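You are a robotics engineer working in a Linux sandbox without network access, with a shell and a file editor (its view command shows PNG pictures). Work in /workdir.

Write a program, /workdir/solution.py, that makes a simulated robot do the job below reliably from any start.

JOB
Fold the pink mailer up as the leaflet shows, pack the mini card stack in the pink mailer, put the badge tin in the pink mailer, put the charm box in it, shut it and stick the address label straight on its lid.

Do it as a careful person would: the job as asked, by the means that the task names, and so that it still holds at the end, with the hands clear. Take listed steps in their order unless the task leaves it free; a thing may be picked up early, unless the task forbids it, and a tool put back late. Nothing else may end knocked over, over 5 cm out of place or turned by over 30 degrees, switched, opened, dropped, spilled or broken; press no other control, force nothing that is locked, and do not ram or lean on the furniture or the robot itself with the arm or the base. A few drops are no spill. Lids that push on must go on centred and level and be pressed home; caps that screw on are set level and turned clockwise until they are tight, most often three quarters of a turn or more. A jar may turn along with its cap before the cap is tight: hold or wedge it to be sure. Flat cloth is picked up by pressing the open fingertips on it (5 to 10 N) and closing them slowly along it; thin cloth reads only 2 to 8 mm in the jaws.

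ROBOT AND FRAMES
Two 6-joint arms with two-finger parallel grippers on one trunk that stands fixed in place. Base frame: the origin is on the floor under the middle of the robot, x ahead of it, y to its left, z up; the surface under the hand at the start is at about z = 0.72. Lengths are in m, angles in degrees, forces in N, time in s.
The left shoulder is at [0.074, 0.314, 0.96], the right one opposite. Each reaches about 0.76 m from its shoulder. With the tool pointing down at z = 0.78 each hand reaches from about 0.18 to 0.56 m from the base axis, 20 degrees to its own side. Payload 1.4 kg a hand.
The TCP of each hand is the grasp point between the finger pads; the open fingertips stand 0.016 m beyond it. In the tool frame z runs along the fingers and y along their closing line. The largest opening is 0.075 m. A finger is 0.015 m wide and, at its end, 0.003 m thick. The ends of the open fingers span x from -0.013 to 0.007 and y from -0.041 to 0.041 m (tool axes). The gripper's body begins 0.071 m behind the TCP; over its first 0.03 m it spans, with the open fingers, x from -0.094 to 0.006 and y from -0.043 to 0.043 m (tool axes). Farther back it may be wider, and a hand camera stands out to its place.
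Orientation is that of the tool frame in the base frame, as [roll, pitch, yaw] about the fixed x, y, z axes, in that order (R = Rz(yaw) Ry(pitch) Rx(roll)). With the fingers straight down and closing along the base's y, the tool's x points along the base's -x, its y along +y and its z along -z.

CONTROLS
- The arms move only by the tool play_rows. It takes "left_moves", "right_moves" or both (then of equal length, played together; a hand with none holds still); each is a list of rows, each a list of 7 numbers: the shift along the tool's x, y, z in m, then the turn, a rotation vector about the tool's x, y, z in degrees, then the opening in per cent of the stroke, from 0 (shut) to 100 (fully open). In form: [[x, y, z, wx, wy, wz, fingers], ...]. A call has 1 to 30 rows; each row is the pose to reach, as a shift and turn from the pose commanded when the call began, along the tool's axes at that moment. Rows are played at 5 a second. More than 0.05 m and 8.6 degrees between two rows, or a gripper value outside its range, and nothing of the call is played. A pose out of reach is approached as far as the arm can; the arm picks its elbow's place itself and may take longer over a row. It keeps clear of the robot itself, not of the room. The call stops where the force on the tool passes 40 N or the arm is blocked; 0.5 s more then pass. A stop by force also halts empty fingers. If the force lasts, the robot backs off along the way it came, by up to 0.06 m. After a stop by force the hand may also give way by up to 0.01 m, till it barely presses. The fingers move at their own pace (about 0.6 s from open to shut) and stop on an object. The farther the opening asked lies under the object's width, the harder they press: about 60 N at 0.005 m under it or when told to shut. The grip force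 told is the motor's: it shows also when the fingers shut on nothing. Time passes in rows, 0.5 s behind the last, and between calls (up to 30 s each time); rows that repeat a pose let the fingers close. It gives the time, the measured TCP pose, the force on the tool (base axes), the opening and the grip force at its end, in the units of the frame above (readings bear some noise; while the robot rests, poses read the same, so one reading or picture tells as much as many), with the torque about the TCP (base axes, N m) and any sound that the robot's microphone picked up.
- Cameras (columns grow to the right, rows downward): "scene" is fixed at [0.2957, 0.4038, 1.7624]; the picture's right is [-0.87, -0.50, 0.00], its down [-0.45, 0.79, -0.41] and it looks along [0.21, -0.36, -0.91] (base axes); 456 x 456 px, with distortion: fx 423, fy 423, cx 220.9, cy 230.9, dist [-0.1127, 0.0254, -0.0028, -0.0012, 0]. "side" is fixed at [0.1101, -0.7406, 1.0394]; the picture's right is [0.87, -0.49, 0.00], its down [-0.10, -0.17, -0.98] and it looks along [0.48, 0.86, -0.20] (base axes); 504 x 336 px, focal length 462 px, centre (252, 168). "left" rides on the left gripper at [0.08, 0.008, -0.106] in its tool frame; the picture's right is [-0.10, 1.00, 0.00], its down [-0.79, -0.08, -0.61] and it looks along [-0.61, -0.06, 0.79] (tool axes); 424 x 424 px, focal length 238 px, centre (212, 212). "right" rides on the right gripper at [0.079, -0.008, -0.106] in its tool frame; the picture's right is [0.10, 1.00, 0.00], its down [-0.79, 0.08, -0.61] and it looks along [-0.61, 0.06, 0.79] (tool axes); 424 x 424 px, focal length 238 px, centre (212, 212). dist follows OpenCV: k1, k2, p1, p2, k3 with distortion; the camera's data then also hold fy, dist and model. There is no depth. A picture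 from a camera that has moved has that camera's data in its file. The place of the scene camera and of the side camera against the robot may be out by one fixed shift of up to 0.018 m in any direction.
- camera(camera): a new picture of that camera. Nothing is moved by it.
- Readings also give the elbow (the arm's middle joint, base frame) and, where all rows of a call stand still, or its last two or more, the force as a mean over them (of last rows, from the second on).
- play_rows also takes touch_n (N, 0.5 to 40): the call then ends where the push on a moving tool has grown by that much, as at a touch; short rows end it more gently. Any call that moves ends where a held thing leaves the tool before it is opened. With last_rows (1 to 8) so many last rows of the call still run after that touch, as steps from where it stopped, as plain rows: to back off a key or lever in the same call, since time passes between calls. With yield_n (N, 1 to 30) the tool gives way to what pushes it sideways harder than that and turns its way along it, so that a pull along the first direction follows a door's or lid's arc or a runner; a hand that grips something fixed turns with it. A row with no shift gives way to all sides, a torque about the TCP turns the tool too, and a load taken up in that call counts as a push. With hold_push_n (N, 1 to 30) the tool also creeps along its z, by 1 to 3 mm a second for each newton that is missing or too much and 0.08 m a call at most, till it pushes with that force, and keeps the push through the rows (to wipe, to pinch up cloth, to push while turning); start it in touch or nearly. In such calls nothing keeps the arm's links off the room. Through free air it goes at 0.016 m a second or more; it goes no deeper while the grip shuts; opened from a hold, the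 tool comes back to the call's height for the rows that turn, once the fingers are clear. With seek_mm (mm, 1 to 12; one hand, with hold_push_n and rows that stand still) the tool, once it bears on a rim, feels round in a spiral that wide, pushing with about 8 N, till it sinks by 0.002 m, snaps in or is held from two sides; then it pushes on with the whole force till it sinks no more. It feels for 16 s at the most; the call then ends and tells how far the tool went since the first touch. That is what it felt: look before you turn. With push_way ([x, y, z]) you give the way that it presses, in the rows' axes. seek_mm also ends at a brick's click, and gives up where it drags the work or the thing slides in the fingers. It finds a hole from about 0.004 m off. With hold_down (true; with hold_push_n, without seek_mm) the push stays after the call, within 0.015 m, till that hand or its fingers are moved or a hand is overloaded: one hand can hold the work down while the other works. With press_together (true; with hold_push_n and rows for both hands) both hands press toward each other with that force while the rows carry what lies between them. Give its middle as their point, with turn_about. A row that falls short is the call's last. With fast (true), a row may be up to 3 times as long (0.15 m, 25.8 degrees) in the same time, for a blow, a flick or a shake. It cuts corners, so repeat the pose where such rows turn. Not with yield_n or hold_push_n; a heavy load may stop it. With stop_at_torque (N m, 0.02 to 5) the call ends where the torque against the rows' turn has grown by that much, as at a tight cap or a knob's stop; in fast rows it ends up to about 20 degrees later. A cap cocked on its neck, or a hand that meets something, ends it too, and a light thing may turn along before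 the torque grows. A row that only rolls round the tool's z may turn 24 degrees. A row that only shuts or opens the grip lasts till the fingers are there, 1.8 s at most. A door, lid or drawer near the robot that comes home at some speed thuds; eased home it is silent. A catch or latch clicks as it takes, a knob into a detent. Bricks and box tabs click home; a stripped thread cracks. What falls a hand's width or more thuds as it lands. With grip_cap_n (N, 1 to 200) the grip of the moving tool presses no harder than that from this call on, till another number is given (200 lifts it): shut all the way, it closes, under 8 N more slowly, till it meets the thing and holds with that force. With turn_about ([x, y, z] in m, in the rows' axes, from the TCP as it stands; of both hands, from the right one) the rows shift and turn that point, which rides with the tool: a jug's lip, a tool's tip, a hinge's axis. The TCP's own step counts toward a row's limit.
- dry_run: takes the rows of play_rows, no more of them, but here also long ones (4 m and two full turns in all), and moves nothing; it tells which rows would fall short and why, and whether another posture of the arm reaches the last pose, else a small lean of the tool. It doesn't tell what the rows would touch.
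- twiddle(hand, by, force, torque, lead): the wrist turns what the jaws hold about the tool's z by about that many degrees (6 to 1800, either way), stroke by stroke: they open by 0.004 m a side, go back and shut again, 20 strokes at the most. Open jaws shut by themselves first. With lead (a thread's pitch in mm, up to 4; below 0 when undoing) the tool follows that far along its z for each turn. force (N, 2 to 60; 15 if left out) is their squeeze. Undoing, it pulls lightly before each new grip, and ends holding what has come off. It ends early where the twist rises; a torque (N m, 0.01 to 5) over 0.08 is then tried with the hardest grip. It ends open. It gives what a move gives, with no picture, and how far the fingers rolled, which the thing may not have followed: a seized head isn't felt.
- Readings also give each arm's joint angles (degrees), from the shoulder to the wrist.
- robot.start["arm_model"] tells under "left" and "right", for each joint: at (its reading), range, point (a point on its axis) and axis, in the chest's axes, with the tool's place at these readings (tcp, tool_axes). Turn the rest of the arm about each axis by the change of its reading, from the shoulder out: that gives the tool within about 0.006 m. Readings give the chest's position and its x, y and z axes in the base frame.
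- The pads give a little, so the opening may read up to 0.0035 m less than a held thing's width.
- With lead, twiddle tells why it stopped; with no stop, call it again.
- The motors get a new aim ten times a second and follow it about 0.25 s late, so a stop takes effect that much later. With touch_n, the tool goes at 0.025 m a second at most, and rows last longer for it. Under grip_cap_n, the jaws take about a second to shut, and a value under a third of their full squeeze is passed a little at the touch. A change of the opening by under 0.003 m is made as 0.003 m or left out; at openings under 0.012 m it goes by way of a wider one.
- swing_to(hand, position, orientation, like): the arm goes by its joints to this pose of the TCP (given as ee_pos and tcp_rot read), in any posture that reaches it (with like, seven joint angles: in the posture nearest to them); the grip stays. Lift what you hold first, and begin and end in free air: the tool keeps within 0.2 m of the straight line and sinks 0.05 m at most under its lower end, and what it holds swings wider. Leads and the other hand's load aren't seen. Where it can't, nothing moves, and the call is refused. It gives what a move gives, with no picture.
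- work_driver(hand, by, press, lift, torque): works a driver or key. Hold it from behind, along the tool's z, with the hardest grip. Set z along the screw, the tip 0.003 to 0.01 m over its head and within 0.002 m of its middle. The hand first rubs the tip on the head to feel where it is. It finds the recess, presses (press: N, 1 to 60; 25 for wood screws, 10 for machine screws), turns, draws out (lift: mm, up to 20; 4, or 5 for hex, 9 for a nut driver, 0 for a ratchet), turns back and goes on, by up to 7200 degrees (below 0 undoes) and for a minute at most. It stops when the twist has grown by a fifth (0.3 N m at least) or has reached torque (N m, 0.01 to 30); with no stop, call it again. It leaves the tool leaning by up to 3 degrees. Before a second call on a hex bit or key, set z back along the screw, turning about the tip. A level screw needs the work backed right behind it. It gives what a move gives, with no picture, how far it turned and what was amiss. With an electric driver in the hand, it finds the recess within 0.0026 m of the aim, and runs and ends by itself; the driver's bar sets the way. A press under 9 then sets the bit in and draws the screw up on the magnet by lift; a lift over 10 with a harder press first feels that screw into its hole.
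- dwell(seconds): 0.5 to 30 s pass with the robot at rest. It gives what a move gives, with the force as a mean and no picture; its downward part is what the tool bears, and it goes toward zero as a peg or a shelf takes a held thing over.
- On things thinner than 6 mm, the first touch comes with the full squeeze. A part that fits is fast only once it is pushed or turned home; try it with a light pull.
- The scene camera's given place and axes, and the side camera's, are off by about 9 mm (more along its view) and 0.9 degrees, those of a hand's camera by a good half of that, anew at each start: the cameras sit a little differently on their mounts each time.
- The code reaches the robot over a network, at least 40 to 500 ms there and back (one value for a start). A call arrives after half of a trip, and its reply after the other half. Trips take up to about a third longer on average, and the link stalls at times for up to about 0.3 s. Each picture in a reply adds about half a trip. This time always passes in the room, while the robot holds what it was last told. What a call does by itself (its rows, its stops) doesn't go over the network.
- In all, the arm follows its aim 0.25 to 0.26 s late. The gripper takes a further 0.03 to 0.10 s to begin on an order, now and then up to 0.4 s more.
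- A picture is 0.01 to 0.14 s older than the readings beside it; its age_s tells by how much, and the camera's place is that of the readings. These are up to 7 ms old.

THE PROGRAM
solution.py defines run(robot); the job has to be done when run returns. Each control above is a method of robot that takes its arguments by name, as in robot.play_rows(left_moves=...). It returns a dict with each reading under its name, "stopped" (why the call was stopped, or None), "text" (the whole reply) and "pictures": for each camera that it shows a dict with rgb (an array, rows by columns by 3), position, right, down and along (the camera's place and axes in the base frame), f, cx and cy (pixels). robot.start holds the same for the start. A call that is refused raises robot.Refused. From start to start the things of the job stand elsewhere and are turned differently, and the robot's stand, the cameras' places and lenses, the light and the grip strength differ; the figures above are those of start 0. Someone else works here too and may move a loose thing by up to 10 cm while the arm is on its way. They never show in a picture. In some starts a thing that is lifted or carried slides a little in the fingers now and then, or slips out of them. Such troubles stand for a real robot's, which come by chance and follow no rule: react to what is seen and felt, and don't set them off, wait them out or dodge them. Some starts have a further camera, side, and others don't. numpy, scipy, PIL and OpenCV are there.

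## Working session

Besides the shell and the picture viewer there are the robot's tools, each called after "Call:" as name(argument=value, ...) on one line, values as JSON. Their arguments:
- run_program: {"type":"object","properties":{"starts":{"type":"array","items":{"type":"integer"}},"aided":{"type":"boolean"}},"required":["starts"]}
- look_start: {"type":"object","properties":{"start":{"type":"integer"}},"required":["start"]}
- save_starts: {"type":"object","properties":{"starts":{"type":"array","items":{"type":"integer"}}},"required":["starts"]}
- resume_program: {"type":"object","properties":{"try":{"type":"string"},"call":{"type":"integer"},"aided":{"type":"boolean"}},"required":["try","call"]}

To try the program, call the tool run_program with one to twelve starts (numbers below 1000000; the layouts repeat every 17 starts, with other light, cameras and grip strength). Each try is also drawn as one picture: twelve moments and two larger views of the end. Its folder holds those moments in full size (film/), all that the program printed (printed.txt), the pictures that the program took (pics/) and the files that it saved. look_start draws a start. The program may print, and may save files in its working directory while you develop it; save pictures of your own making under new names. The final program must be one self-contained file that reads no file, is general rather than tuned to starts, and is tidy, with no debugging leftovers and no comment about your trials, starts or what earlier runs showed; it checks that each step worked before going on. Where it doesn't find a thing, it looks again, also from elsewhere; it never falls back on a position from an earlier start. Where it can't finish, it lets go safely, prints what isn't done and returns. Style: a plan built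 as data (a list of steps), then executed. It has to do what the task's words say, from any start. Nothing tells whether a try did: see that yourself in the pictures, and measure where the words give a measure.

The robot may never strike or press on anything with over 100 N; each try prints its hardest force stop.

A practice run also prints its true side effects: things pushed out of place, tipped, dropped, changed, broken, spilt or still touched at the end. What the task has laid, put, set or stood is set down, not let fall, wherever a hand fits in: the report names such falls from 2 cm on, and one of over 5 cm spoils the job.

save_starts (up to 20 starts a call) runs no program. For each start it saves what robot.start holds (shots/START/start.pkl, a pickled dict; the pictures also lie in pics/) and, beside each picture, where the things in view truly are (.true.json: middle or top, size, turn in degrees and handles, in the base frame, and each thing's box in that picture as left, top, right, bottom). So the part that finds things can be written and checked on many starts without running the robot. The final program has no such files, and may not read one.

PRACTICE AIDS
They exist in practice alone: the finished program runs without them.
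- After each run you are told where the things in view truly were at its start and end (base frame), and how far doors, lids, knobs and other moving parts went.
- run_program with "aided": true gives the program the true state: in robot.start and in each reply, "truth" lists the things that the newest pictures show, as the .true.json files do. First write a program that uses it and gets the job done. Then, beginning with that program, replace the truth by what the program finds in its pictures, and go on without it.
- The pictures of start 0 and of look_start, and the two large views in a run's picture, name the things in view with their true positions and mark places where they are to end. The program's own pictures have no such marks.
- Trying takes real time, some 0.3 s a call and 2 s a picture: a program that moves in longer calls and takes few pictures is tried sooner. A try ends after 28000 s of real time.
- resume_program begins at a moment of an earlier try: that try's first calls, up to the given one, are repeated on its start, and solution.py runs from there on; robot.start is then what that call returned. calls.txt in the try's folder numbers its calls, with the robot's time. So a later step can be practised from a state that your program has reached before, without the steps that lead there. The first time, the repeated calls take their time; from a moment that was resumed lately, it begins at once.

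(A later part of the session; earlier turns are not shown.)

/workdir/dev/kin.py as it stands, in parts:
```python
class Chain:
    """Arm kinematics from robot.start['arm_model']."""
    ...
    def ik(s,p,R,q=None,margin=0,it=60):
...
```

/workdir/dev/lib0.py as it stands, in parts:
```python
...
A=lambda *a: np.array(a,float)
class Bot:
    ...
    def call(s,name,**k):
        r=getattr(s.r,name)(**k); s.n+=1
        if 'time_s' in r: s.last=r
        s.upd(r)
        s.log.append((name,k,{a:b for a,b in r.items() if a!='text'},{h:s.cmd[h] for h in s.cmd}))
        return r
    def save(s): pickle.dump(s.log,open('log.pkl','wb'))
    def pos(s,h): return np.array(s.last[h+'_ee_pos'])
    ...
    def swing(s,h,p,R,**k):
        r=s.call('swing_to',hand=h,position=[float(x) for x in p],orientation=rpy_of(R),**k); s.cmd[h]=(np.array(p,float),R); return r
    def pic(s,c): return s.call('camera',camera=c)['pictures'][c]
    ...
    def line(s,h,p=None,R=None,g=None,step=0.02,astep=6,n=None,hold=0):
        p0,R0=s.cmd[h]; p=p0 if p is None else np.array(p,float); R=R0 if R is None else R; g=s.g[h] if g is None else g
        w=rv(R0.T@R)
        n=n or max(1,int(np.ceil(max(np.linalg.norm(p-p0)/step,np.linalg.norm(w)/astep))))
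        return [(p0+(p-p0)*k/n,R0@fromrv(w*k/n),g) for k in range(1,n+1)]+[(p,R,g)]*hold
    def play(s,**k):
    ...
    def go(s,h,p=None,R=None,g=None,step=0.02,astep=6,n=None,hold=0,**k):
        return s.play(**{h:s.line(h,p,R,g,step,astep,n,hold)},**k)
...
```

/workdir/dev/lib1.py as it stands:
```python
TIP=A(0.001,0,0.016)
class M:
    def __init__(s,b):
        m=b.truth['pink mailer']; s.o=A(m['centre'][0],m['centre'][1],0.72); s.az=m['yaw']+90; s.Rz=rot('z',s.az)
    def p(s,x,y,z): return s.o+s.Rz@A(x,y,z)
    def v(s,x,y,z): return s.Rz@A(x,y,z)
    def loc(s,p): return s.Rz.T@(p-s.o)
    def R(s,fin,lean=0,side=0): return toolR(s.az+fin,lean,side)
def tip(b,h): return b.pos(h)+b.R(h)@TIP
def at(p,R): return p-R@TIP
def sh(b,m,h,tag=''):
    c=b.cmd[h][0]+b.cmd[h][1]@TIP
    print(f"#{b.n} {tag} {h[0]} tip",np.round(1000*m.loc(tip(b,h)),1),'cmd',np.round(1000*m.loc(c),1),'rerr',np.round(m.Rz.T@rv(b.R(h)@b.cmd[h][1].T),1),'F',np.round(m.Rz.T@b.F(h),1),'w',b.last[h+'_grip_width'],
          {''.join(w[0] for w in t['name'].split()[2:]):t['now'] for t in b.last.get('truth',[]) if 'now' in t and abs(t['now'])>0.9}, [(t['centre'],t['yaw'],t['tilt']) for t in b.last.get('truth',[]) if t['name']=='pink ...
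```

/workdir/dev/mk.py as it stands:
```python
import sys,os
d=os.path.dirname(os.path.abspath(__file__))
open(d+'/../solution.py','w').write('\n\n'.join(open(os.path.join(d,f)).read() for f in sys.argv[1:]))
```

Call:
run_program(starts=[6], aided=true)

```text
start 6: the program ran to its end; ended at 67 s after 42 calls; force stops 0; side effects: swap box is still touched; picture: runs/006_start6/film.png
truly, at the start (base frame, m): pink mailer middle [0.379, 0.035, 0.721], turned -98.0 degrees; mini card stack middle [0.535, 0.41, 0.734], turned 20.0 degrees; pink mailer inside top [0.383, 0.034, 0.723], turned -98.0 degrees; badge tin middle [0.579, 0.329, 0.734], turned 6.0 degrees; charm box middle [0.576, 0.234, 0.734], turned 11.0 degrees; address label middle [0.458, -0.385, 0.795], turned -66.0 degrees; pink mailer right front ear middle [0.284, -0.061, 0.721], turned to -0.0 degrees (shut 90.0, open 0.0); pink mailer front wall middle [0.297, 0.046, 0.721], turned to 0.0 degrees (shut 90.0, open 0.0); pink mailer right outer wall middle [0.363, -0.084, 0.721], turned to -0.0 degrees (shut 90.0, open 0.0); pink mailer right wall top middle [0.358, -0.118, 0.721], turned to -0.0 degrees (shut 90.0, open 0.0); pink mailer right inner wall middle [0.354, -0.152, 0.721], turned to -0.0 degrees (shut 90.0, open 0.0); pink mailer right back ear middle [0.445, -0.082, 0.721], turned to 0.0 degrees (shut 90.0, open 0.0); pink mailer back wall middle [0.461, 0.024, 0.721], turned to -0.0 degrees (shut 90.0, open 0.0); pink mailer left front ear middle [0.312, 0.152, 0.721], turned to -0.0 degrees (shut 90.0, open 0.0); pink mailer left outer wall middle [0.395, 0.154, 0.721], turned to -0.0 degrees (shut 90.0, open 0.0); pink mailer right lid wing middle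 [0.528, -0.086, 0.721], turned to 0.0 degrees (shut 90.0, open 0.0)
truly, at the end (base frame, m): pink mailer middle [0.379, 0.035, 0.721], turned -98.0 degrees; mini card stack middle [0.535, 0.41, 0.734], turned 20.0 degrees; pink mailer inside top [0.383, 0.035, 0.723], turned -98.0 degrees; badge tin middle [0.579, 0.329, 0.734], turned 6.0 degrees; charm box middle [0.576, 0.234, 0.734], turned 11.0 degrees; address label middle [0.458, -0.385, 0.795], turned -66.0 degrees; pink mailer left outer wall middle [0.395, 0.154, 0.721], turned to 0.0 degrees (shut 90.0, open 0.0); pink mailer right inner wall middle [0.353, -0.152, 0.723], turned to 0.8 degrees (shut 90.0, open 0.0); pink mailer left front ear middle [0.312, 0.153, 0.722], turned to 0.0 degrees (shut 90.0, open 0.0); pink mailer front wall middle [0.297, 0.046, 0.722], turned to 0.0 degrees (shut 90.0, open 0.0); pink mailer left wall top middle [0.4, 0.189, 0.722], turned to -0.0 degrees (shut 90.0, open 0.0); pink mailer right wall top middle [0.358, -0.118, 0.722], turned to 0.7 degrees (shut 90.0, open 0.0); pink mailer left back ear middle [0.474, 0.131, 0.722], turned to 0.0 degrees (shut 90.0, open 0.0); pink mailer back wall middle [0.461, 0.024, 0.722], turned to 0.0 degrees (shut 90.0, open 0.0); pink mailer left inner wall middle [0.404, 0.222, 0.722], turned to -0.0 degrees (shut 90.0, open 0.0); pink mailer right outer wall middle [0.363, -0.084, 0.722], turned to 0.1 degrees (shut 90.0, open 0.0)
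truly, parts that move: pink mailer right front ear turns from 90 (shut) to 0 (open) degrees: -0 at the start, -0 to -0 on the way, 0 at the end; pink mailer front wall turns from 90 (shut) to 0 (open) degrees: 0 at the start, 0 to 0 on the way, 0 at the end; pink mailer right outer wall turns from 90 (shut) to 0 (open) degrees: -0 at the start, -0 to 6 on the way, 0.1 at the end; pink mailer right wall top turns from 90 (shut) to 0 (open) degrees: -0 at the start, -0.1 to 3.4 on the way, 0.7 at the end; pink mailer right inner wall turns from 90 (shut) to 0 (open) degrees: -0 at the start, -0 to 3 on the way, 0.8 at the end; pink mailer right back ear turns from 90 (shut) to 0 (open) degrees: 0 at the start, 0 to 0 on the way, 0 at the end; pink mailer back wall turns from 90 (shut) to 0 (open) degrees: -0 at the start, -0 to -0 on the way, 0 at the end; pink mailer left front ear turns from 90 (shut) to 0 (open) degrees: -0 at the start, -0 to -0 on the way, 0 at the end
3. ] cmd [ -30.  -206.    45.8] rerr [-0.6 -0.2 -0.2] F [ 2.8  0.9 -2.1] w 0.0748 {} [([0.379, 0.035, 0.721], -98.0, 0)] 
closed0
#28 down r tip [ -27.2 -226.3   -1.5] cmd [ -30. -228.   -7.] rerr [ 0.5 -0.2  0.3] F [ 0.6 -0.7  6.6] w 0.0 {} [([0.379, 0.035, 0.721], -98.0, 0)] 
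#29 in r tip [ -29.8 -217.1   -1.1] cmd [ -30. -203.   -5.] rerr [-2.3 -0.2  0.1] F [-1.1 -3.2  3.7] w 0.0 {} [([0.379, 0.035, 0.721], -98.0, 0)] 
#30 up r tip [ -30.  -217.2    0. ] cmd [ -30. -203.    4.] rerr [-2.5 -0.1  0.1] F [-0.5 -2.8  0. ] w 0.0 {} [([0.379, 0.035, 0.721], -98.0, 0)] 
#31 up r tip [ -30.3 -217.3    2.6] cmd [ -30. -203.    9.] rerr [-2.5 -0.1  0.1] F [ 1.6 -2.9 -1. ] w 0.0 {'row': 1.0} [([0.379, 0.035, 0.721], -98.0, 0)] 
#32 up r tip [ -30.4 -216.9    7.3] cmd [ -30. -203.   14.] rerr [-2.6 -0.2 -0. ] F [ 0.7 -2.5 -1.4] w 0.0 {'riw': 1.2, 'rwt': 1.4, 'row': 2.0} [([0.379, 0.035, 0.721], -98.0, 0)] 
#33 up r tip [ -32.8 -208.2   19.6] cmd [ -30. -203.   25.] rerr [-0.9  0.3  0.2] F [-0.9 -0.6 -2.4] w 0.0 {'riw': 1.1, 'rwt': 1.0} [([0.379, 0.035, 0.721], -98.0, 0)] 
#34 out r tip [ -30.  -239.8   27.6] cmd [ -30. -240.   30.] rerr [-0.7  0.2  0. ] F [ 0.8  0.4 -0.5] w 0.0 {'riw': 1.1, 'rwt': 1.0} [([0.379, 0.035, 0.721], -98.0, 0)] 
xface
#36 down r tip [ -28.2 -231.4   -1. ] cmd [ -29.5 -234.    -6.7] rerr [ 0.4 -0.5  0.4] F [ 0.3 -0.5  5.5] w 0.0 {'riw': 1.1, 'rwt': 1.0} [([0.379, 0.035, 0.721], -98.0, 0)] 
#37 in r tip [ -29.9 -223.2   -0.5] cmd [ -29.5 -209.    -4.7] rerr [-2.3 -0.1 -0.5] F [-0.6 -6.4  7.8] w 0.0 {'riw': 1.1, 'rwt': 1.0} [([0.379, 0.035, 0.721], -98.0, 0)] 
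#38 up r tip [ -29.9 -223.4    0.5] cmd [ -29.5 -209.     4.3] rerr [-2.6 -0.1 -0.5] F [ 1.5 -2.4 -0.7] w 0.0 {'riw': 1.1, 'rwt': 1.0} [([0.379, 0.035, 0.721], -98.0, 0)] 
#39 up r tip [ -30.3 -223.5    2.7] cmd [ -29.5 -209.     9.3] rerr [-2.8 -0.1 -0.7] F [ 0.9 -2.2 -1.8] w 0.0 {'riw': 1.1, 'rwt': 1.0, 'row': 1.0} [([0.379, 0.035, 0.721], -98.0, 0)] 
#40 up r tip [ -30.1 -223.1    7.8] cmd [ -29.5 -209.    14.3] rerr [-2.8 -0.1 -0.6] F [ 0.8 -2.9 -1.6] w 0.0 {'riw': 1.3, 'rwt': 1.5, 'row': 2.8} [([0.379, 0.035, 0.721], -98.0, 0)] 
#41 up r tip [ -30.6 -221.7   19. ] cmd [ -29.5 -209.    25.3] rerr [-2.7 -0.1 -0.5] F [ 0.4 -1.6 -1.7] w 0.0 {'riw': 3.0, 'rwt': 3.4, 'row': 6.0} [([0.379, 0.035, 0.721], -98.0, 0)] 
#42 out r tip [ -28.3 -246.5   29.9] cmd [ -29.5 -246.    30.3] rerr [-0.8 -0.1 -0. ] F [ 1.8  1.5 -1.9] w 0.0 {} [([0.379, 0.035, 0.721], -98.0, 0)] 
real 207.6084201335907
```

```bash
cd /workdir; cut -c1-200 $(ls -d runs/*/ | tail -1)printed.txt
```

```text
#2  l tip [-17.5  47.2  -0. ] cmd [-20.  50. -35.] rerr [-0.4 -0.  -0. ] F [-2.7  0.5 16.6] w 0.0 {} [([0.379, 0.035, 0.721], -98.0, 0)] 
inner10
#4 down r tip [ -27.9 -189.4    5.9] cmd [ -30.  -191.1   -0.5] rerr [-0.1 -0.6 -0. ] F [-0.6  0.3  6.5] w 0.0749 {} [([0.379, 0.035, 0.721], -98.0, 0)] 
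#5 in r tip [ -30.  -181.3    4.2] cmd [ -30.  -166.1    1.5] rerr [-2.7 -0.2 -0.1] F [-1.  -4.   2.8] w 0.075 {} [([0.379, 0.035, 0.721], -98.0, 0)] 
#6 up r tip [ -30.9 -177.5    6.3] cmd [ -30.  -166.1   10.5] rerr [-2.  -0.   0.2] F [-0.3 -2.7 -0.4] w 0.075 {} [([0.379, 0.035, 0.721], -98.0, 0)] 
#7 up r tip [ -30.9 -177.3    8.6] cmd [ -30.  -166.1   15.5] rerr [-2.  -0.   0.2] F [ 1.  -2.5 -1.7] w 0.075 {} [([0.379, 0.035, 0.721], -98.0, 0)] 
#8 up r tip [ -31.  -177.2   12.8] cmd [ -30.  -166.1   20.5] rerr [-2.  -0.   0.2] F [ 0.9 -2.3 -0.8] w 0.075 {'row': 2.2} [([0.379, 0.035, 0.721], -98.0, 0)] 
#9 up r tip [ -32.6 -172.8   26. ] cmd [ -30.  -166.1   31.5] rerr [-1.2  0.2  0.2] F [ 0.4 -0.  -1.2] w 0.075 {'riw': 1.1} [([0.379, 0.035, 0.721], -98.0, 0)] 
#10 out r tip [ -28.2 -200.7   35.1] cmd [ -30.  -203.1   36.5] rerr [-0.4 -0.1 -0. ] F [ 2.3  2.1 -1. ] w 0.075 {'riw': 1.1} [([0.379, 0.035, 0.721], -98.0, 0)] 
inner0
#12 down r tip [ -26.7 -211.5    0.3] cmd [ -30.  -213.    -6.2] rerr [ 0.5 -0.4  0.2] F [-0.2 -0.   2.8] w 0.03 {} [([0.379, 0.035, 0.721], -98.0, 0)] 
#13 in r tip [ -28.6 -201.6    1.4] cmd [ -30.  -188.    -4.2] rerr [-2.5 -0.4  0.2] F [-1.2 -3.4  4.4] w 0.0298 {} [([0.379, 0.035, 0.721], -98.0, 0)] 
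#14 up r tip [ -29.  -199.5    2. ] cmd [ -30.  -188.     4.8] rerr [-2.1 -0.3  0.2] F [-0.4 -3.2  0.7] w 0.0301 {} [([0.379, 0.035, 0.721], -98.0, 0)] 
#15 up r tip [ -34.2 -197.4    3.4] cmd [ -30.  -188.     9.8] rerr [-1.6  0.9  0.3] F [ 0.6  0.1 -2.3] w 0.03 {} [([0.379, 0.035, 0.721], -98.0, 0)] 
#16 up r tip [ -31.7 -192.6    9.8] cmd [ -30.  -188.    14.8] rerr [-0.9  0.2  0.3] F [ 0.9  0.2 -1.3] w 0.03 {} [([0.379, 0.035, 0.721], -98.0, 0)] 
#17 up r tip [ -31.9 -192.4   20.8] cmd [ -30.  -188.    25.8] rerr [-0.9  0.2  0.2] F [ 0.6  0.4 -1.6] w 0.03 {} [([0.379, 0.035, 0.721], -98.0, 0)] 
#18 out r tip [ -31.6 -224.5   27.6] cmd [ -30.  -225.    30.8] rerr [-0.7  0.4  0.1] F [ 1.9  1.4 -1.7] w 0.03 {} [([0.379, 0.035, 0.721], -98.0, 0)] 
inner25
#20 down r tip [ -26.9 -193.1   15.6] cmd [ -30.  -194.     8.8] rerr [-0.3 -0.4 -0.3] F [-1.  -0.7  7.3] w 0.0748 {} [([0.379, 0.035, 0.721], -98.0, 0)] 
#21 in r tip [ -27.2 -188.5   13.7] cmd [ -30.  -169.    10.8] rerr [-3.6 -0.5 -1.3] F [ 0.8 -9.   9.5] w 0.075 {} [([0.379, 0.035, 0.721], -98.0, 0)] 
#22 up r tip [ -31.  -180.4   16.2] cmd [ -30.  -169.    19.8] rerr [-2.5 -0.1 -0.4] F [-1.4 -4.6  0.1] w 0.075 {} [([0.379, 0.035, 0.721], -98.0, 0)] 
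#23 up r tip [ -32.8 -180.8   16.5] cmd [ -30.  -169.    24.8] rerr [-2.6  0.3 -0.4] F [-0.5 -2.8 -1.1] w 0.0749 {} [([0.379, 0.035, 0.721], -98.0, 0)] 
#24 up r tip [ -31.8 -174.5   23.3] cmd [ -30.  -169.    29.8] rerr [-1.2  0.2 -0.1] F [-0.3  0.1 -0.4] w 0.0748 {} [([0.379, 0.035, 0.721], -98.0, 0)] 
#25 up r tip [ -32.2 -173.9   34.2] cmd [ -30.  -169.    40.8] rerr [-1.1  0.3 -0.2] F [-0.4 -1.1 -2.1] w 0.0748 {} [([0.379, 0.035, 0.721], -98.0, 0)] 
#26 out r tip [ -28.9 -205.3   43. ] cmd [ -30.  -206.    45.8] rerr [-0.6 -0.2 -0.2] F [ 2.8  0.9 -2.1] w 0.0748 {} [([0.379, 0.035, 0.721], -98.0, 0)] 
closed0
#28 down r tip [ -27.2 -226.3   -1.5] cmd [ -30. -228.   -7.] rerr [ 0.5 -0.2  0.3] F [ 0.6 -0.7  6.6] w 0.0 {} [([0.379, 0.035, 0.721], -98.0, 0)] 
#29 in r tip [ -29.8 -217.1   -1.1] cmd [ -30. -203.   -5.] rerr [-2.3 -0.2  0.1] F [-1.1 -3.2  3.7] w 0.0 {} [([0.379, 0.035, 0.721], -98.0, 0)] 
#30 up r tip [ -30.  -217.2    0. ] cmd [ -30. -203.    4.] rerr [-2.5 -0.1  0.1] F [-0.5 -2.8  0. ] w 0.0 {} [([0.379, 0.035, 0.721], -98.0, 0)] 
#31 up r tip [ -30.3 -217.3    2.6] cmd [ -30. -203.    9.] rerr [-2.5 -0.1  0.1] F [ 1.6 -2.9 -1. ] w 0.0 {'row': 1.0} [([0.379, 0.035, 0.721], -98.0, 0)] 
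#32 up r tip [ -30.4 -216.9    7.3] cmd [ -30. -203.   14.] rerr [-2.6 -0.2 -0. ] F [ 0.7 -2.5 -1.4] w 0.0 {'riw': 1.2, 'rwt': 1.4, 'row': 2.0} [([0.379, 0.035, 0.721], -98.0, 0)] 
#33 up r tip [ -32.8 -208.2   19.6] cmd [ -30. -203.   25.] rerr [-0.9  0.3  0.2] F [-0.9 -0.6 -2.4] w 0.0 {'riw': 1.1, 'rwt': 1.0} [([0.379, 0.035, 0.721], -98.0, 0)] 
#34 out r tip [ -30.  -239.8   27.6] cmd [ -30. -240.   30.] rerr [-0.7  0.2  0. ] F [ 0.8  0.4 -0.5] w 0.0 {'riw': 1.1, 'rwt': 1.0} [([0.379, 0.035, 0.721], -98.0, 0)] 
xface
#36 down r tip [ -28.2 -231.4   -1. ] cmd [ -29.5 -234.    -6.7] rerr [ 0.4 -0.5  0.4] F [ 0.3 -0.5  5.5] w 0.0 {'riw': 1.1, 'rwt': 1.0} [([0.379, 0.035, 0.721], -98.0, 0)] 
#37 in r tip [ -29.9 -223.2   -0.5] cmd [ -29.5 -209.    -4.7] rerr [-2.3 -0.1 -0.5] F [-0.6 -6.4  7.8] w 0.0 {'riw': 1.1, 'rwt': 1.0} [([0.379, 0.035, 0.721], -98.0, 0)] 
#38 up r tip [ -29.9 -223.4    0.5] cmd [ -29.5 -209.     4.3] rerr [-2.6 -0.1 -0.5] F [ 1.5 -2.4 -0.7] w 0.0 {'riw': 1.1, 'rwt': 1.0} [([0.379, 0.035, 0.721], -98.0, 0)] 
#39 up r tip [ -30.3 -223.5    2.7] cmd [ -29.5 -209.     9.3] rerr [-2.8 -0.1 -0.7] F [ 0.9 -2.2 -1.8] w 0.0 {'riw': 1.1, 'rwt': 1.0, 'row': 1.0} [([0.379, 0.035, 0.721], -98.0, 0)] 
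#40 up r tip [ -30.1 -223.1    7.8] cmd [ -29.5 -209.    14.3] rerr [-2.8 -0.1 -0.6] F [ 0.8 -2.9 -1.6] w 0.0 {'riw': 1.3, 'rwt': 1.5, 'row': 2.8} [([0.379, 0.035, 0.721], -98.0, 0)] 
#41 up r tip [ -30.6 -221.7   19. ] cmd [ -29.5 -209.    25.3] rerr [-2.7 -0.1 -0.5] F [ 0.4 -1.6 -1.7] w 0.0 {'riw': 3.0, 'rwt': 3.4, 'row': 6.0} [([0.379, 0.035, 0.721], -98.0, 0)] 
#42 out r tip [ -28.3 -246.5   29.9] cmd [ -29.5 -246.    30.3] rerr [-0.8 -0.1 -0. ] F [ 1.8  1.5 -1.9] w 0.0 {} [([0.379, 0.035, 0.721], -98.0, 0)] 
real 207.6084201335907
```

```bash
cd /workdir/dev
cat > e5.py <<'E'
def run(robot):
    b=Bot(robot); t0=time.time(); m=M(b); L,Rt='left','right'
    RL=m.R(10)
    R=m.R(-85,3,0); off=A(0.007,0,0.016)
    b.swing(L,at(m.p(-0.07,0.03,0.08),RL),RL)
    P=lambda y,z: m.p(-0.078,y,z)-R@off
    b.swing(Rt,P(-0.14,0.05),R)
    b.play(left=b.line(L,at(m.p(-0.07,0.03,-0.03),RL),g=0,step=0.015,hold=1),right=b.line(Rt,P(-0.14,-0.007),R,g=0,step=0.012,hold=1)); sh(b,m,L); sh(b,m,Rt,'down')
    b.go(Rt,P(-0.112,-0.003),step=0.007); sh(b,m,Rt,'in')
    def arc(a): return (P(-0.085-0.045*np.cos(np.radians(a))+0.014,0.045*np.sin(np.radians(a))+0.007),R,0)
    b.play(right=[arc(a) for a in (0,8,16,24)]); sh(b,m,Rt,'24')
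    b.play(right=[arc(a) for a in (32,40,48,56)]); sh(b,m,Rt,'56')
    b.go(Rt,P(-0.09,0.025),step=0.007); sh(b,m,Rt,'on')
    b.go(Rt,P(-0.08,0.025),step=0.007); sh(b,m,Rt,'on')
    b.go(Rt,P(-0.14,0.015),step=0.02); sh(b,m,Rt,'back')
    b.call('dwell',seconds=3); sh(b,m,Rt,'wait')
    b.go(Rt,P(-0.14,0.006),step=0.02)
    b.go(Rt,P(-0.10,0.008),step=0.01);b.go(Rt,P(-0.06,0.028),step=0.01); sh(b,m,Rt,'on')
    b.go(Rt,P(-0.14,0.015),step=0.02); sh(b,m,Rt,'back')
    b.go(Rt,P(-0.09,0.02),step=0.01);b.go(Rt,P(-0.05,0.012),step=0.01); sh(b,m,Rt,'on')
    b.go(Rt,P(-0.14,0.015),step=0.02); sh(b,m,Rt,'back')
    b.call('dwell',seconds=3); sh(b,m,Rt,'wait')
    b.pic('side')
    print('real',time.time()-t0, time.time())
    b.save()
E
python3 mk.py lib0.py kin.py lib1.py e5.py
```

```text
(no output)
```

Call:
run_program(starts=[6,23,40], aided=true)

```text
start 6: the program crashed; ended at 2 s after 2 calls; force stops 0; side effects: none; picture: runs/007_start6/film.png
truly, at the start (base frame, m): pink mailer middle [0.379, 0.035, 0.721], turned -98.0 degrees; mini card stack middle [0.535, 0.41, 0.734], turned 20.0 degrees; pink mailer inside top [0.383, 0.034, 0.723], turned -98.0 degrees; badge tin middle [0.579, 0.329, 0.734], turned 6.0 degrees; charm box middle [0.576, 0.234, 0.734], turned 11.0 degrees; address label middle [0.458, -0.385, 0.795], turned -66.0 degrees; pink mailer right front ear middle [0.284, -0.061, 0.721], turned to -0.0 degrees (shut 90.0, open 0.0); pink mailer front wall middle [0.297, 0.046, 0.721], turned to 0.0 degrees (shut 90.0, open 0.0); pink mailer right outer wall middle [0.363, -0.084, 0.721], turned to -0.0 degrees (shut 90.0, open 0.0); pink mailer right wall top middle [0.358, -0.118, 0.721], turned to -0.0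 degrees (shut 90.0, open 0.0); pink mailer right inner wall middle [0.354, -0.152, 0.721], turned to -0.0 degrees (shut 90.0, open 0.0); pink mailer right back ear middle [0.445, -0.082, 0.721], turned to 0.0 degrees (shut 90.0, open 0.0); pink mailer back wall middle [0.461, 0.024, 0.721], turned to -0.0 degrees (shut 90.0, open 0.0); pink mailer left front ear middle [0.312, 0.152, 0.721], turned to -0.0 degrees (shut 90.0, open 0.0); pink mailer left outer wall middle [0.395, 0.154, 0.721], turned to -0.0 degrees (shut 90.0, open 0.0); pink mailer right lid wing middle [0.528, -0.086, 0.721], turned to 0.0 degrees (shut 90.0, open 0.0)
truly, at the end (base frame, m): pink mailer middle [0.379, 0.035, 0.721], turned -98.0 degrees; mini card stack middle [0.535, 0.41, 0.734], turned 20.0 degrees; pink mailer inside top [0.383, 0.034, 0.723], turned -98.0 degrees; badge tin middle [0.579, 0.329, 0.734], turned 6.0 degrees; charm box middle [0.576, 0.234, 0.734], turned 11.0 degrees; address label middle [0.458, -0.385, 0.795], turned -66.0 degrees; pink mailer front wall middle [0.297, 0.046, 0.721], turned to 0.0 degrees (shut 90.0, open 0.0); pink mailer left front ear middle [0.312, 0.152, 0.721], turned to -0.0 degrees (shut 90.0, open 0.0); pink mailer left outer wall middle [0.395, 0.154, 0.721], turned to -0.0 degrees (shut 90.0, open 0.0); pink mailer left wall top middle [0.399, 0.188, 0.721], turned to -0.0 degrees (shut 90.0, open 0.0); pink mailer right front ear middle [0.284, -0.061, 0.721], turned to -0.0 degrees (shut 90.0, open 0.0); pink mailer back wall middle [0.461, 0.024, 0.721], turned to -0.0 degrees (shut 90.0, open 0.0); pink mailer left back ear middle [0.474, 0.131, 0.721], turned to 0.0 degrees (shut 90.0, open 0.0); pink mailer left inner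 wall middle [0.404, 0.222, 0.721], turned to -0.0 degrees (shut 90.0, open 0.0); pink mailer right outer wall middle [0.363, -0.084, 0.721], turned to -0.0 degrees (shut 90.0, open 0.0); pink mailer right wall top middle [0.358, -0.118, 0.721], turned to -0.0 degrees (shut 90.0, open 0.0)
truly, parts that move: pink mailer right front ear turns from 90 (shut) to 0 (open) degrees: -0 at the start, -0 to -0 on the way, -0 at the end; pink mailer front wall turns from 90 (shut) to 0 (open) degrees: 0 at the start, 0 to 0 on the way, 0 at the end; pink mailer right outer wall turns from 90 (shut) to 0 (open) degrees: -0 at the start, -0 to -0 on the way, -0 at the end; pink mailer right wall top turns from 90 (shut) to 0 (open) degrees: -0 at the start, -0 to -0 on the way, -0 at the end; pink mailer right inner wall turns from 90 (shut) to 0 (open) degrees: -0 at the start, -0 to -0 on the way, -0 at the end; pink mailer right back ear turns from 90 (shut) to 0 (open) degrees: 0 at the start, 0 to 0 on the way, 0 at the end; pink mailer back wall turns from 90 (shut) to 0 (open) degrees: -0 at the start, -0 to -0 on the way, -0 at the end; pink mailer left front ear turns from 90 (shut) to 0 (open) degrees: -0 at the start, -0 to -0 on the way, -0 at the end
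Traceback (most recent call last):
  File "solution.py", line 121, in run
    b.swing(Rt,P(-0.14,0.05),R)
    ~~~~~~~^^^^^^^^^^^^^^^^^^^^
  File "solution.py", line 30, in swing
    r=s.call('swing_to',hand=h,position=[float(x) for x in p],orientation=rpy_of(R),**k); s.cmd[h]=(np.array(p,float),R); return r
  File "solution.py", line 20, in call
    r=getattr(s.r,name)(**k); s.n+=1
Refused: it found no way there; nothing moved

start 23: the program crashed; ended at 0 s after 1 calls; force stops 0; side effects: none; picture: runs/007_start23/film.png
truly, at the start (base frame, m): pink mailer middle [0.379, 0.035, 0.721], turned -98.0 degrees; mini card stack middle [0.535, 0.41, 0.734], turned 20.0 degrees; pink mailer inside top [0.383, 0.034, 0.723], turned -98.0 degrees; badge tin middle [0.579, 0.329, 0.734], turned 6.0 degrees; charm box middle [0.576, 0.234, 0.734], turned 11.0 degrees; address label middle [0.458, -0.385, 0.795], turned -66.0 degrees; pink mailer right front ear middle [0.284, -0.061, 0.721], turned to -0.0 degrees (shut 90.0, open 0.0); pink mailer front wall middle [0.297, 0.046, 0.721], turned to 0.0 degrees (shut 90.0, open 0.0); pink mailer right outer wall middle [0.363, -0.084, 0.721], turned to -0.0 degrees (shut 90.0, open 0.0); pink mailer right wall top middle [0.358, -0.118, 0.721], turned to -0.0 degrees (shut 90.0, open 0.0); pink mailer right inner wall middle [0.354, -0.152, 0.721], turned to -0.0 degrees (shut 90.0, open 0.0); pink mailer right back ear middle [0.445, -0.082, 0.721], turned to 0.0 degrees (shut 90.0, open 0.0); pink mailer back wall middle [0.461, 0.024, 0.721], turned to -0.0 degrees (shut 90.0, open 0.0); pink mailer left front ear middle [0.312, 0.152, 0.721], turned to -0.0 degrees (shut 90.0, open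 0.0); pink mailer left outer wall middle [0.395, 0.154, 0.721], turned to -0.0 degrees (shut 90.0, open 0.0); pink mailer right lid wing middle [0.528, -0.086, 0.721], turned to 0.0 degrees (shut 90.0, open 0.0)
truly, at the end (base frame, m): pink mailer middle [0.379, 0.035, 0.721], turned -98.0 degrees; mini card stack middle [0.535, 0.41, 0.734], turned 20.0 degrees; pink mailer inside top [0.383, 0.034, 0.723], turned -98.0 degrees; badge tin middle [0.579, 0.329, 0.734], turned 6.0 degrees; charm box middle [0.576, 0.234, 0.734], turned 11.0 degrees; address label middle [0.458, -0.385, 0.795], turned -66.0 degrees; pink mailer right front ear middle [0.284, -0.061, 0.721], turned to -0.0 degrees (shut 90.0, open 0.0); pink mailer front wall middle [0.297, 0.046, 0.721], turned to 0.0 degrees (shut 90.0, open 0.0); pink mailer right outer wall middle [0.363, -0.084, 0.721], turned to -0.0 degrees (shut 90.0, open 0.0); pink mailer right wall top middle [0.358, -0.118, 0.721], turned to -0.0 degrees (shut 90.0, open 0.0); pink mailer right inner wall middle [0.354, -0.152, 0.721], turned to -0.0 degrees (shut 90.0, open 0.0); pink mailer right back ear middle [0.445, -0.082, 0.721], turned to 0.0 degrees (shut 90.0, open 0.0); pink mailer back wall middle [0.461, 0.024, 0.721], turned to -0.0 degrees (shut 90.0, open 0.0); pink mailer left front ear middle [0.312, 0.152, 0.721], turned to -0.0 degrees (shut 90.0, open 0.0); pink mailer left outer wall middle [0.395, 0.154, 0.721], turned to -0.0 degrees (shut 90.0, open 0.0); pink mailer right lid wing middle [0.528, -0.086, 0.721], turned to 0.0 degrees (shut 90.0, open 0.0)
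truly, parts that move: pink mailer right front ear turns from 90 (shut) to 0 (open) degrees: -0 at the start, -0 to -0 on the way, -0 at the end; pink mailer front wall turns from 90 (shut) to 0 (open) degrees: 0 at the start, 0 to 0 on the way, 0 at the end; pink mailer right outer wall turns from 90 (shut) to 0 (open) degrees: -0 at the start, -0 to -0 on the way, -0 at the end; pink mailer right wall top turns from 90 (shut) to 0 (open) degrees: -0 at the start, -0 to -0 on the way, -0 at the end; pink mailer right inner wall turns from 90 (shut) to 0 (open) degrees: -0 at the start, -0 to -0 on the way, -0 at the end; pink mailer right back ear turns from 90 (shut) to 0 (open) degrees: 0 at the start, 0 to 0 on the way, 0 at the end; pink mailer back wall turns from 90 (shut) to 0 (open) degrees: -0 at the start, -0 to -0 on the way, -0 at the end; pink mailer left front ear turns from 90 (shut) to 0 (open) degrees: -0 at the start, -0 to -0 on the way, -0 at the end
Traceback (most recent call last):
  File "solution.py", line 119, in run
    b.swing(L,at(m.p(-0.07,0.03,0.08),RL),RL)
    ~~~~~~~^^^^^^^^^^^^^^^^^^^^^^^^^^^^^^^^^^
  File "solution.py", line 30, in swing
    r=s.call('swing_to',hand=h,position=[float(x) for x in p],orientation=rpy_of(R),**k); s.cmd[h]=(np.array(p,float),R); return r
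  File "solution.py", line 20, in call
    r=getattr(s.r,name)(**k); s.n+=1
Refused: it found no way there; nothing moved

start 40: the program crashed; ended at 0 s after 1 calls; force stops 0; side effects: none; picture: runs/007_start40/film.png
truly, at the start (base frame, m): pink mailer middle [0.379, 0.035, 0.721], turned -98.0 degrees; mini card stack middle [0.535, 0.41, 0.734], turned 20.0 degrees; pink mailer inside top [0.383, 0.035, 0.723], turned -98.0 degrees; badge tin middle [0.579, 0.329, 0.734], turned 6.0 degrees; charm box middle [0.576, 0.234, 0.734], turned 11.0 degrees; address label middle [0.458, -0.384, 0.795], turned -66.0 degrees; pink mailer right front ear middle [0.284, -0.061, 0.721], turned to -0.0 degrees (shut 90.0, open 0.0); pink mailer front wall middle [0.297, 0.046, 0.721], turned to 0.0 degrees (shut 90.0, open 0.0); pink mailer right outer wall middle [0.363, -0.084, 0.721], turned to -0.0 degrees (shut 90.0, open 0.0); pink mailer right wall top middle [0.358, -0.118, 0.721], turned to -0.0 degrees (shut 90.0, open 0.0); pink mailer right inner wall middle [0.354, -0.152, 0.721], turned to -0.0 degrees (shut 90.0, open 0.0); pink mailer right back ear middle [0.445, -0.082, 0.721], turned to 0.0 degrees (shut 90.0, open 0.0); pink mailer back wall middle [0.461, 0.024, 0.721], turned to -0.0 degrees (shut 90.0, open 0.0); pink mailer left front ear middle [0.312, 0.153, 0.721], turned to -0.0 degrees (shut 90.0, open 0.0); pink mailer left outer wall middle [0.395, 0.154, 0.721], turned to -0.0 degrees (shut 90.0, open 0.0); pink mailer right lid wing middle [0.528, -0.086, 0.721], turned to 0.0 degrees (shut 90.0, open 0.0)
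truly, at the end (base frame, m): pink mailer middle [0.379, 0.035, 0.721], turned -98.0 degrees; mini card stack middle [0.535, 0.41, 0.734], turned 20.0 degrees; pink mailer inside top [0.383, 0.035, 0.723], turned -98.0 degrees; badge tin middle [0.579, 0.329, 0.734], turned 6.0 degrees; charm box middle [0.576, 0.234, 0.734], turned 11.0 degrees; address label middle [0.458, -0.384, 0.795], turned -66.0 degrees; pink mailer right front ear middle [0.284, -0.061, 0.721], turned to -0.0 degrees (shut 90.0, open 0.0); pink mailer front wall middle [0.297, 0.046, 0.721], turned to 0.0 degrees (shut 90.0, open 0.0); pink mailer right outer wall middle [0.363, -0.084, 0.721], turned to -0.0 degrees (shut 90.0, open 0.0); pink mailer right wall top middle [0.358, -0.118, 0.721], turned to -0.0 degrees (shut 90.0, open 0.0); pink mailer right inner wall middle [0.354, -0.152, 0.721], turned to -0.0 degrees (shut 90.0, open 0.0); pink mailer right back ear middle [0.445, -0.082, 0.721], turned to 0.0 degrees (shut 90.0, open 0.0); pink mailer back wall middle [0.461, 0.024, 0.721], turned to -0.0 degrees (shut 90.0, open 0.0); pink mailer left front ear middle [0.312, 0.153, 0.721], turned to -0.0 degrees (shut 90.0, open 0.0); pink mailer left outer wall middle [0.395, 0.154, 0.721], turned to -0.0 degrees (shut 90.0, open 0.0); pink mailer right lid wing middle [0.528, -0.086, 0.721], turned to 0.0 degrees (shut 90.0, open 0.0)
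truly, parts that move: pink mailer right front ear turns from 90 (shut) to 0 (open) degrees: -0 at the start, -0 to -0 on the way, -0 at the end; pink mailer front wall turns from 90 (shut) to 0 (open) degrees: 0 at the start, 0 to 0 on the way, 0 at the end; pink mailer right outer wall turns from 90 (shut) to 0 (open) degrees: -0 at the start, -0 to -0 on the way, -0 at the end; pink mailer right wall top turns from 90 (shut) to 0 (open) degrees: -0 at the start, -0 to -0 on the way, -0 at the end; pink mailer right inner wall turns from 90 (shut) to 0 (open) degrees: -0 at the start, -0 to -0 on the way, -0 at the end; pink mailer right back ear turns from 90 (shut) to 0 (open) degrees: 0 at the start, 0 to 0 on the way, 0 at the end; pink mailer back wall turns from 90 (shut) to 0 (open) degrees: -0 at the start, -0 to -0 on the way, -0 at the end; pink mailer left front ear turns from 90 (shut) to 0 (open) degrees: -0 at the start, -0 to -0 on the way, -0 at the end
Traceback (most recent call last):
  File "solution.py", line 119, in run
    b.swing(L,at(m.p(-0.07,0.03,0.08),RL),RL)
    ~~~~~~~^^^^^^^^^^^^^^^^^^^^^^^^^^^^^^^^^^
  File "solution.py", line 30, in swing
    r=s.call('swing_to',hand=h,position=[float(x) for x in p],orientation=rpy_of(R),**k); s.cmd[h]=(np.array(p,float),R); return r
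  File "solution.py", line 20, in call
    r=getattr(s.r,name)(**k); s.n+=1
Refused: it found no way there; nothing moved
```

```bash
cd /workdir; for d in $(ls -d runs/*/ | tail -3); do echo $d; cut -c1-200 ${d}printed.txt; done
```

```text
runs/007_start23/
Traceback (most recent call last):
  File "solution.py", line 119, in run
    b.swing(L,at(m.p(-0.07,0.03,0.08),RL),RL)
    ~~~~~~~^^^^^^^^^^^^^^^^^^^^^^^^^^^^^^^^^^
  File "solution.py", line 30, in swing
    r=s.call('swing_to',hand=h,position=[float(x) for x in p],orientation=rpy_of(R),**k); s.cmd[h]=(np.array(p,float),R); return r
  File "solution.py", line 20, in call
    r=getattr(s.r,name)(**k); s.n+=1
Refused: it found no way there; nothing moved
runs/007_start40/
Traceback (most recent call last):
  File "solution.py", line 119, in run
    b.swing(L,at(m.p(-0.07,0.03,0.08),RL),RL)
    ~~~~~~~^^^^^^^^^^^^^^^^^^^^^^^^^^^^^^^^^^
  File "solution.py", line 30, in swing
    r=s.call('swing_to',hand=h,position=[float(x) for x in p],orientation=rpy_of(R),**k); s.cmd[h]=(np.array(p,float),R); return r
  File "solution.py", line 20, in call
    r=getattr(s.r,name)(**k); s.n+=1
Refused: it found no way there; nothing moved
runs/007_start6/
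Traceback (most recent call last):
  File "solution.py", line 121, in run
    b.swing(Rt,P(-0.14,0.05),R)
    ~~~~~~~^^^^^^^^^^^^^^^^^^^^
  File "solution.py", line 30, in swing
    r=s.call('swing_to',hand=h,position=[float(x) for x in p],orientation=rpy_of(R),**k); s.cmd[h]=(np.array(p,float),R); return r
  File "solution.py", line 20, in call
    r=getattr(s.r,name)(**k); s.n+=1
Refused: it found no way there; nothing moved
```

```bash
cd /workdir/dev && cat > e5.py <<'E'
def run(robot):
    b=Bot(robot); t0=time.time(); m=M(b); L,Rt='right','left'
    print(b.pos('left'),b.pos('right'))
    RL=m.R(0)
    R=m.R(90,2,0); off=A(0.007,0,0.016)
    b.swing(L,at(m.p(-0.07,-0.04,0.08),RL),RL)
    P=lambda y,z: m.p(-0.078,-y,z)-R@off
    b.swing(Rt,P(-0.14,0.05),R)
    b.play(right=b.line(L,at(m.p(-0.07,-0.04,-0.03),RL),g=0,step=0.015,hold=1),left=b.line(Rt,P(-0.14,-0.007),R,g=0,step=0.012,hold=1)); sh(b,m,L); sh(b,m,Rt,'down')
    b.go(Rt,P(-0.112,-0.003),step=0.007); sh(b,m,Rt,'in')
    def arc(a): return (P(-0.085-0.045*np.cos(np.radians(a))+0.014,0.045*np.sin(np.radians(a))+0.007),R,0)
    b.play(left=[arc(a) for a in (0,8,16,24)]); sh(b,m,Rt,'24')
    b.play(left=[arc(a) for a in (32,40,48,56)]); sh(b,m,Rt,'56')
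    b.go(Rt,P(-0.09,0.025),step=0.007); sh(b,m,Rt,'on')
    b.go(Rt,P(-0.08,0.025),step=0.007); sh(b,m,Rt,'on')
    b.go(Rt,P(-0.14,0.015),step=0.02); sh(b,m,Rt,'back')
    b.call('dwell',seconds=3); sh(b,m,Rt,'wait')
    b.go(Rt,P(-0.14,0.006),step=0.02)
    b.go(Rt,P(-0.10,0.008),step=0.01);b.go(Rt,P(-0.06,0.028),step=0.01); sh(b,m,Rt,'on')
    b.go(Rt,P(-0.14,0.015),step=0.02); sh(b,m,Rt,'back')
    b.go(Rt,P(-0.09,0.02),step=0.01);b.go(Rt,P(-0.05,0.012),step=0.01); sh(b,m,Rt,'on')
    b.go(Rt,P(-0.14,0.015),step=0.02); sh(b,m,Rt,'back')
    b.call('dwell',seconds=3); sh(b,m,Rt,'wait')
    b.pic('side')
    print('real',time.time()-t0, time.time())
    b.save()
E
cat > t1.py <<'E'
for f in ('lib0','kin','lib1'): exec(open(f+'.py').read())
st=pickle.load(open('../shots/6/start.pkl','rb'))
C={h:Chain(st['arm_model'][h],np.array(st['chest position'])) for h in('left','right')}
class B: truth={'pink mailer':dict(centre=[.379,.035],yaw=-98)}
m=M(B)
for y in (0.14,0.05): print(C['left'].ik(m.p(-0.078,y,0.016),m.R(90,2)))
print(C['right'].ik(m.p(-0.07,-0.04,0.016),m.R(0)))
E
python3 t1.py; python3 mk.py lib0.py kin.py lib1.py e5.py
```

```text
(array([ 16.2311,  28.3469, 133.68  ,  18.2581,  91.9857,  98.2312]), np.float64(4.212057736299035e-07))
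(array([ 33.2744,  31.9461, 126.6404,  22.2717,  91.8155, 115.2816]), np.float64(3.539975994765944e-05))
(array([46.0992, 48.7184, 93.8036, 37.4781, 90.0005, 54.1019]), np.float64(3.767710132705409e-06))
```

Call:
run_program(starts=[6], aided=true)

```text
start 6: the program ran to its end; ended at 36 s after 19 calls; force stops 0; side effects: swap box front is still touched; picture: runs/008_start6/film.png
truly, at the start (base frame, m): pink mailer middle [0.379, 0.035, 0.721], turned -98.0 degrees; mini card stack middle [0.535, 0.41, 0.734], turned 20.0 degrees; pink mailer inside top [0.383, 0.034, 0.723], turned -98.0 degrees; badge tin middle [0.579, 0.329, 0.734], turned 6.0 degrees; charm box middle [0.576, 0.234, 0.734], turned 11.0 degrees; address label middle [0.458, -0.385, 0.795], turned -66.0 degrees; pink mailer right front ear middle [0.284, -0.061, 0.721], turned to -0.0 degrees (shut 90.0, open 0.0); pink mailer front wall middle [0.297, 0.046, 0.721], turned to 0.0 degrees (shut 90.0, open 0.0); pink mailer right outer wall middle [0.363, -0.084, 0.721], turned to -0.0 degrees (shut 90.0, open 0.0); pink mailer right wall top middle [0.358, -0.118, 0.721], turned to -0.0 degrees (shut 90.0, open 0.0); pink mailer right inner wall middle [0.354, -0.152, 0.721], turned to -0.0 degrees (shut 90.0, open 0.0); pink mailer right back ear middle [0.445, -0.082, 0.721], turned to 0.0 degrees (shut 90.0, open 0.0); pink mailer back wall middle [0.461, 0.024, 0.721], turned to -0.0 degrees (shut 90.0, open 0.0); pink mailer left front ear middle [0.312, 0.152, 0.721], turned to -0.0 degrees (shut 90.0, open 0.0); pink mailer left outer wall middle [0.395, 0.154, 0.721], turned to -0.0 degrees (shut 90.0, open 0.0); pink mailer right lid wing middle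 [0.528, -0.086, 0.721], turned to 0.0 degrees (shut 90.0, open 0.0)
truly, at the end (base frame, m): pink mailer middle [0.379, 0.035, 0.722], turned -98.0 degrees; mini card stack middle [0.535, 0.41, 0.734], turned 20.0 degrees; pink mailer inside top [0.383, 0.035, 0.723], turned -98.0 degrees; badge tin middle [0.579, 0.329, 0.734], turned 6.0 degrees; charm box middle [0.576, 0.234, 0.734], turned 11.0 degrees; address label middle [0.458, -0.385, 0.795], turned -66.0 degrees; pink mailer front wall middle [0.297, 0.046, 0.721], turned to 0.0 degrees (shut 90.0, open 0.0); pink mailer left front ear middle [0.312, 0.153, 0.722], turned to 0.0 degrees (shut 90.0, open 0.0); pink mailer right front ear middle [0.284, -0.061, 0.722], turned to 0.0 degrees (shut 90.0, open 0.0); pink mailer left wall top middle [0.399, 0.189, 0.722], turned to -0.0 degrees (shut 90.0, open 0.0); pink mailer left inner wall middle [0.404, 0.222, 0.722], turned to -0.0 degrees (shut 90.0, open 0.0); pink mailer left outer wall middle [0.395, 0.154, 0.722], turned to 0.0 degrees (shut 90.0, open 0.0); pink mailer right outer wall middle [0.363, -0.084, 0.722], turned to 0.0 degrees (shut 90.0, open 0.0); pink mailer right wall top middle [0.358, -0.118, 0.722], turned to -0.0 degrees (shut 90.0, open 0.0); pink mailer back wall middle [0.461, 0.024, 0.722], turned to -0.0 degrees (shut 90.0, open 0.0); pink mailer right back ear middle [0.445, -0.082, 0.722], turned to -0.0 degrees (shut 90.0, open 0.0)
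truly, parts that move: pink mailer right front ear turns from 90 (shut) to 0 (open) degrees: -0 at the start, -0 to -0 on the way, 0 at the end; pink mailer front wall turns from 90 (shut) to 0 (open) degrees: 0 at the start, 0 to 0 on the way, 0 at the end; pink mailer right outer wall turns from 90 (shut) to 0 (open) degrees: -0 at the start, -0 to -0 on the way, 0 at the end; pink mailer right wall top turns from 90 (shut) to 0 (open) degrees: -0 at the start, -0 to -0 on the way, -0 at the end; pink mailer right inner wall turns from 90 (shut) to 0 (open) degrees: -0 at the start, -0 to -0 on the way, -0 at the end; pink mailer right back ear turns from 90 (shut) to 0 (open) degrees: 0 at the start, 0 to 0 on the way, -0 at the end; pink mailer back wall turns from 90 (shut) to 0 (open) degrees: -0 at the start, -0 to -0 on the way, -0 at the end; pink mailer left front ear turns from 90 (shut) to 0 (open) degrees: -0 at the start, -0 to -0 on the way, 0 at the end
[0.2255 0.5046 1.0086] [ 0.2706 -0.0429  0.9892]
#3  r tip [-66.6 -36.9   1.8] cmd [-70. -40. -30.] rerr [ 0.7 -0.2  0.1] F [-2.2 -3.8 15. ] w 0.0 {} [([0.379, 0.035, 0.721], -98.0, 0)] 
#3 down l tip [-74.9 144.8   1.2] cmd [-78.  146.   -6.8] rerr [-0.4 -0.6 -0.2] F [-0.9  0.2  8. ] w 0.0 {} [([0.379, 0.035, 0.721], -98.0, 0)] 
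#4 in l tip [-74.6 140.4   2.1] cmd [-78.  118.   -2.8] rerr [ 4.3 -0.3  1.2] F [-1.2  7.6 10.5] w 0.0 {} [([0.379, 0.035, 0.721], -98.0, 0)] 
#5 24 l tip [-81.3 122.4  20.2] cmd [-78.  118.1  25.5] rerr [ 0.8  0.6 -0.2] F [-1.2  0.3 -1.9] w 0.0 {} [([0.379, 0.035, 0.721], -98.0, 0)] 
#6 56 l tip [-81.7 107.2  38.8] cmd [-78.  102.2  44.5] rerr [ 0.8  0.6 -0.1] F [-0.3  0.5 -1.7] w 0.0 {} [([0.379, 0.035, 0.722], -98.0, 0)] 
#7 on l tip [-77.2  99.   27.6] cmd [-78.   96.   25.2] rerr [ 0.5 -0.4 -0.1] F [-0.2  0.2  1.2] w 0.0 {} [([0.379, 0.035, 0.722], -98.0, 0)] 
#8 on l tip [-80.3  90.3  25.7] cmd [-78.   86.   25.2] rerr [ 0.6 -0.1 -0.1] F [-2.2  0.3  0.7] w 0.0 {} [([0.379, 0.035, 0.722], -98.0, 0)] 
#9 back l tip [-76.1 146.9  18. ] cmd [-78.  146.   15.2] rerr [ 0.7 -0.5 -0. ] F [ 0.2 -0.9  1.4] w 0.0 {} [([0.379, 0.035, 0.722], -98.0, 0)] 
#10 wait l tip [-76.9 147.2  17.4] cmd [-78.  146.   15.2] rerr [ 0.7 -0.4  0.1] F [ 0.2 -0.2  0.3] w 0.0 {} [([0.379, 0.035, 0.722], -98.0, 0)] 
#13 on l tip [-82.3  70.9  22.3] cmd [-78.   66.   28.2] rerr [ 0.8  0.6 -0.2] F [-0.7  0.3 -1.2] w 0.0 {} [([0.379, 0.035, 0.722], -98.0, 0)] 
#14 back l tip [-76.  146.6  13.7] cmd [-78.  146.   15.2] rerr [0.7 0.1 0. ] F [ 0.7 -0.9 -0.5] w 0.0 {} [([0.379, 0.035, 0.722], -98.0, 0)] 
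#16 on l tip [-78.6  61.4  13.2] cmd [-78.   56.   12.2] rerr [ 0.4 -0.4 -0.1] F [-1.9  1.8  1.2] w 0.0 {} [([0.379, 0.035, 0.722], -98.0, 0)] 
#17 back l tip [-79.4 149.   12.5] cmd [-78.  146.   15.2] rerr [0.7 0.6 0. ] F [ 3.4 -0.1 -1.2] w 0.0 {} [([0.379, 0.035, 0.722], -98.0, 0)] 
#18 wait l tip [-79.6 149.2  12.5] cmd [-78.  146.   15.2] rerr [0.7 0.7 0. ] F [ 1.3  0.6 -1.5] w 0.0 {} [([0.379, 0.035, 0.722], -98.0, 0)] 
real 95.1718852519989 1798279210.5215735
```

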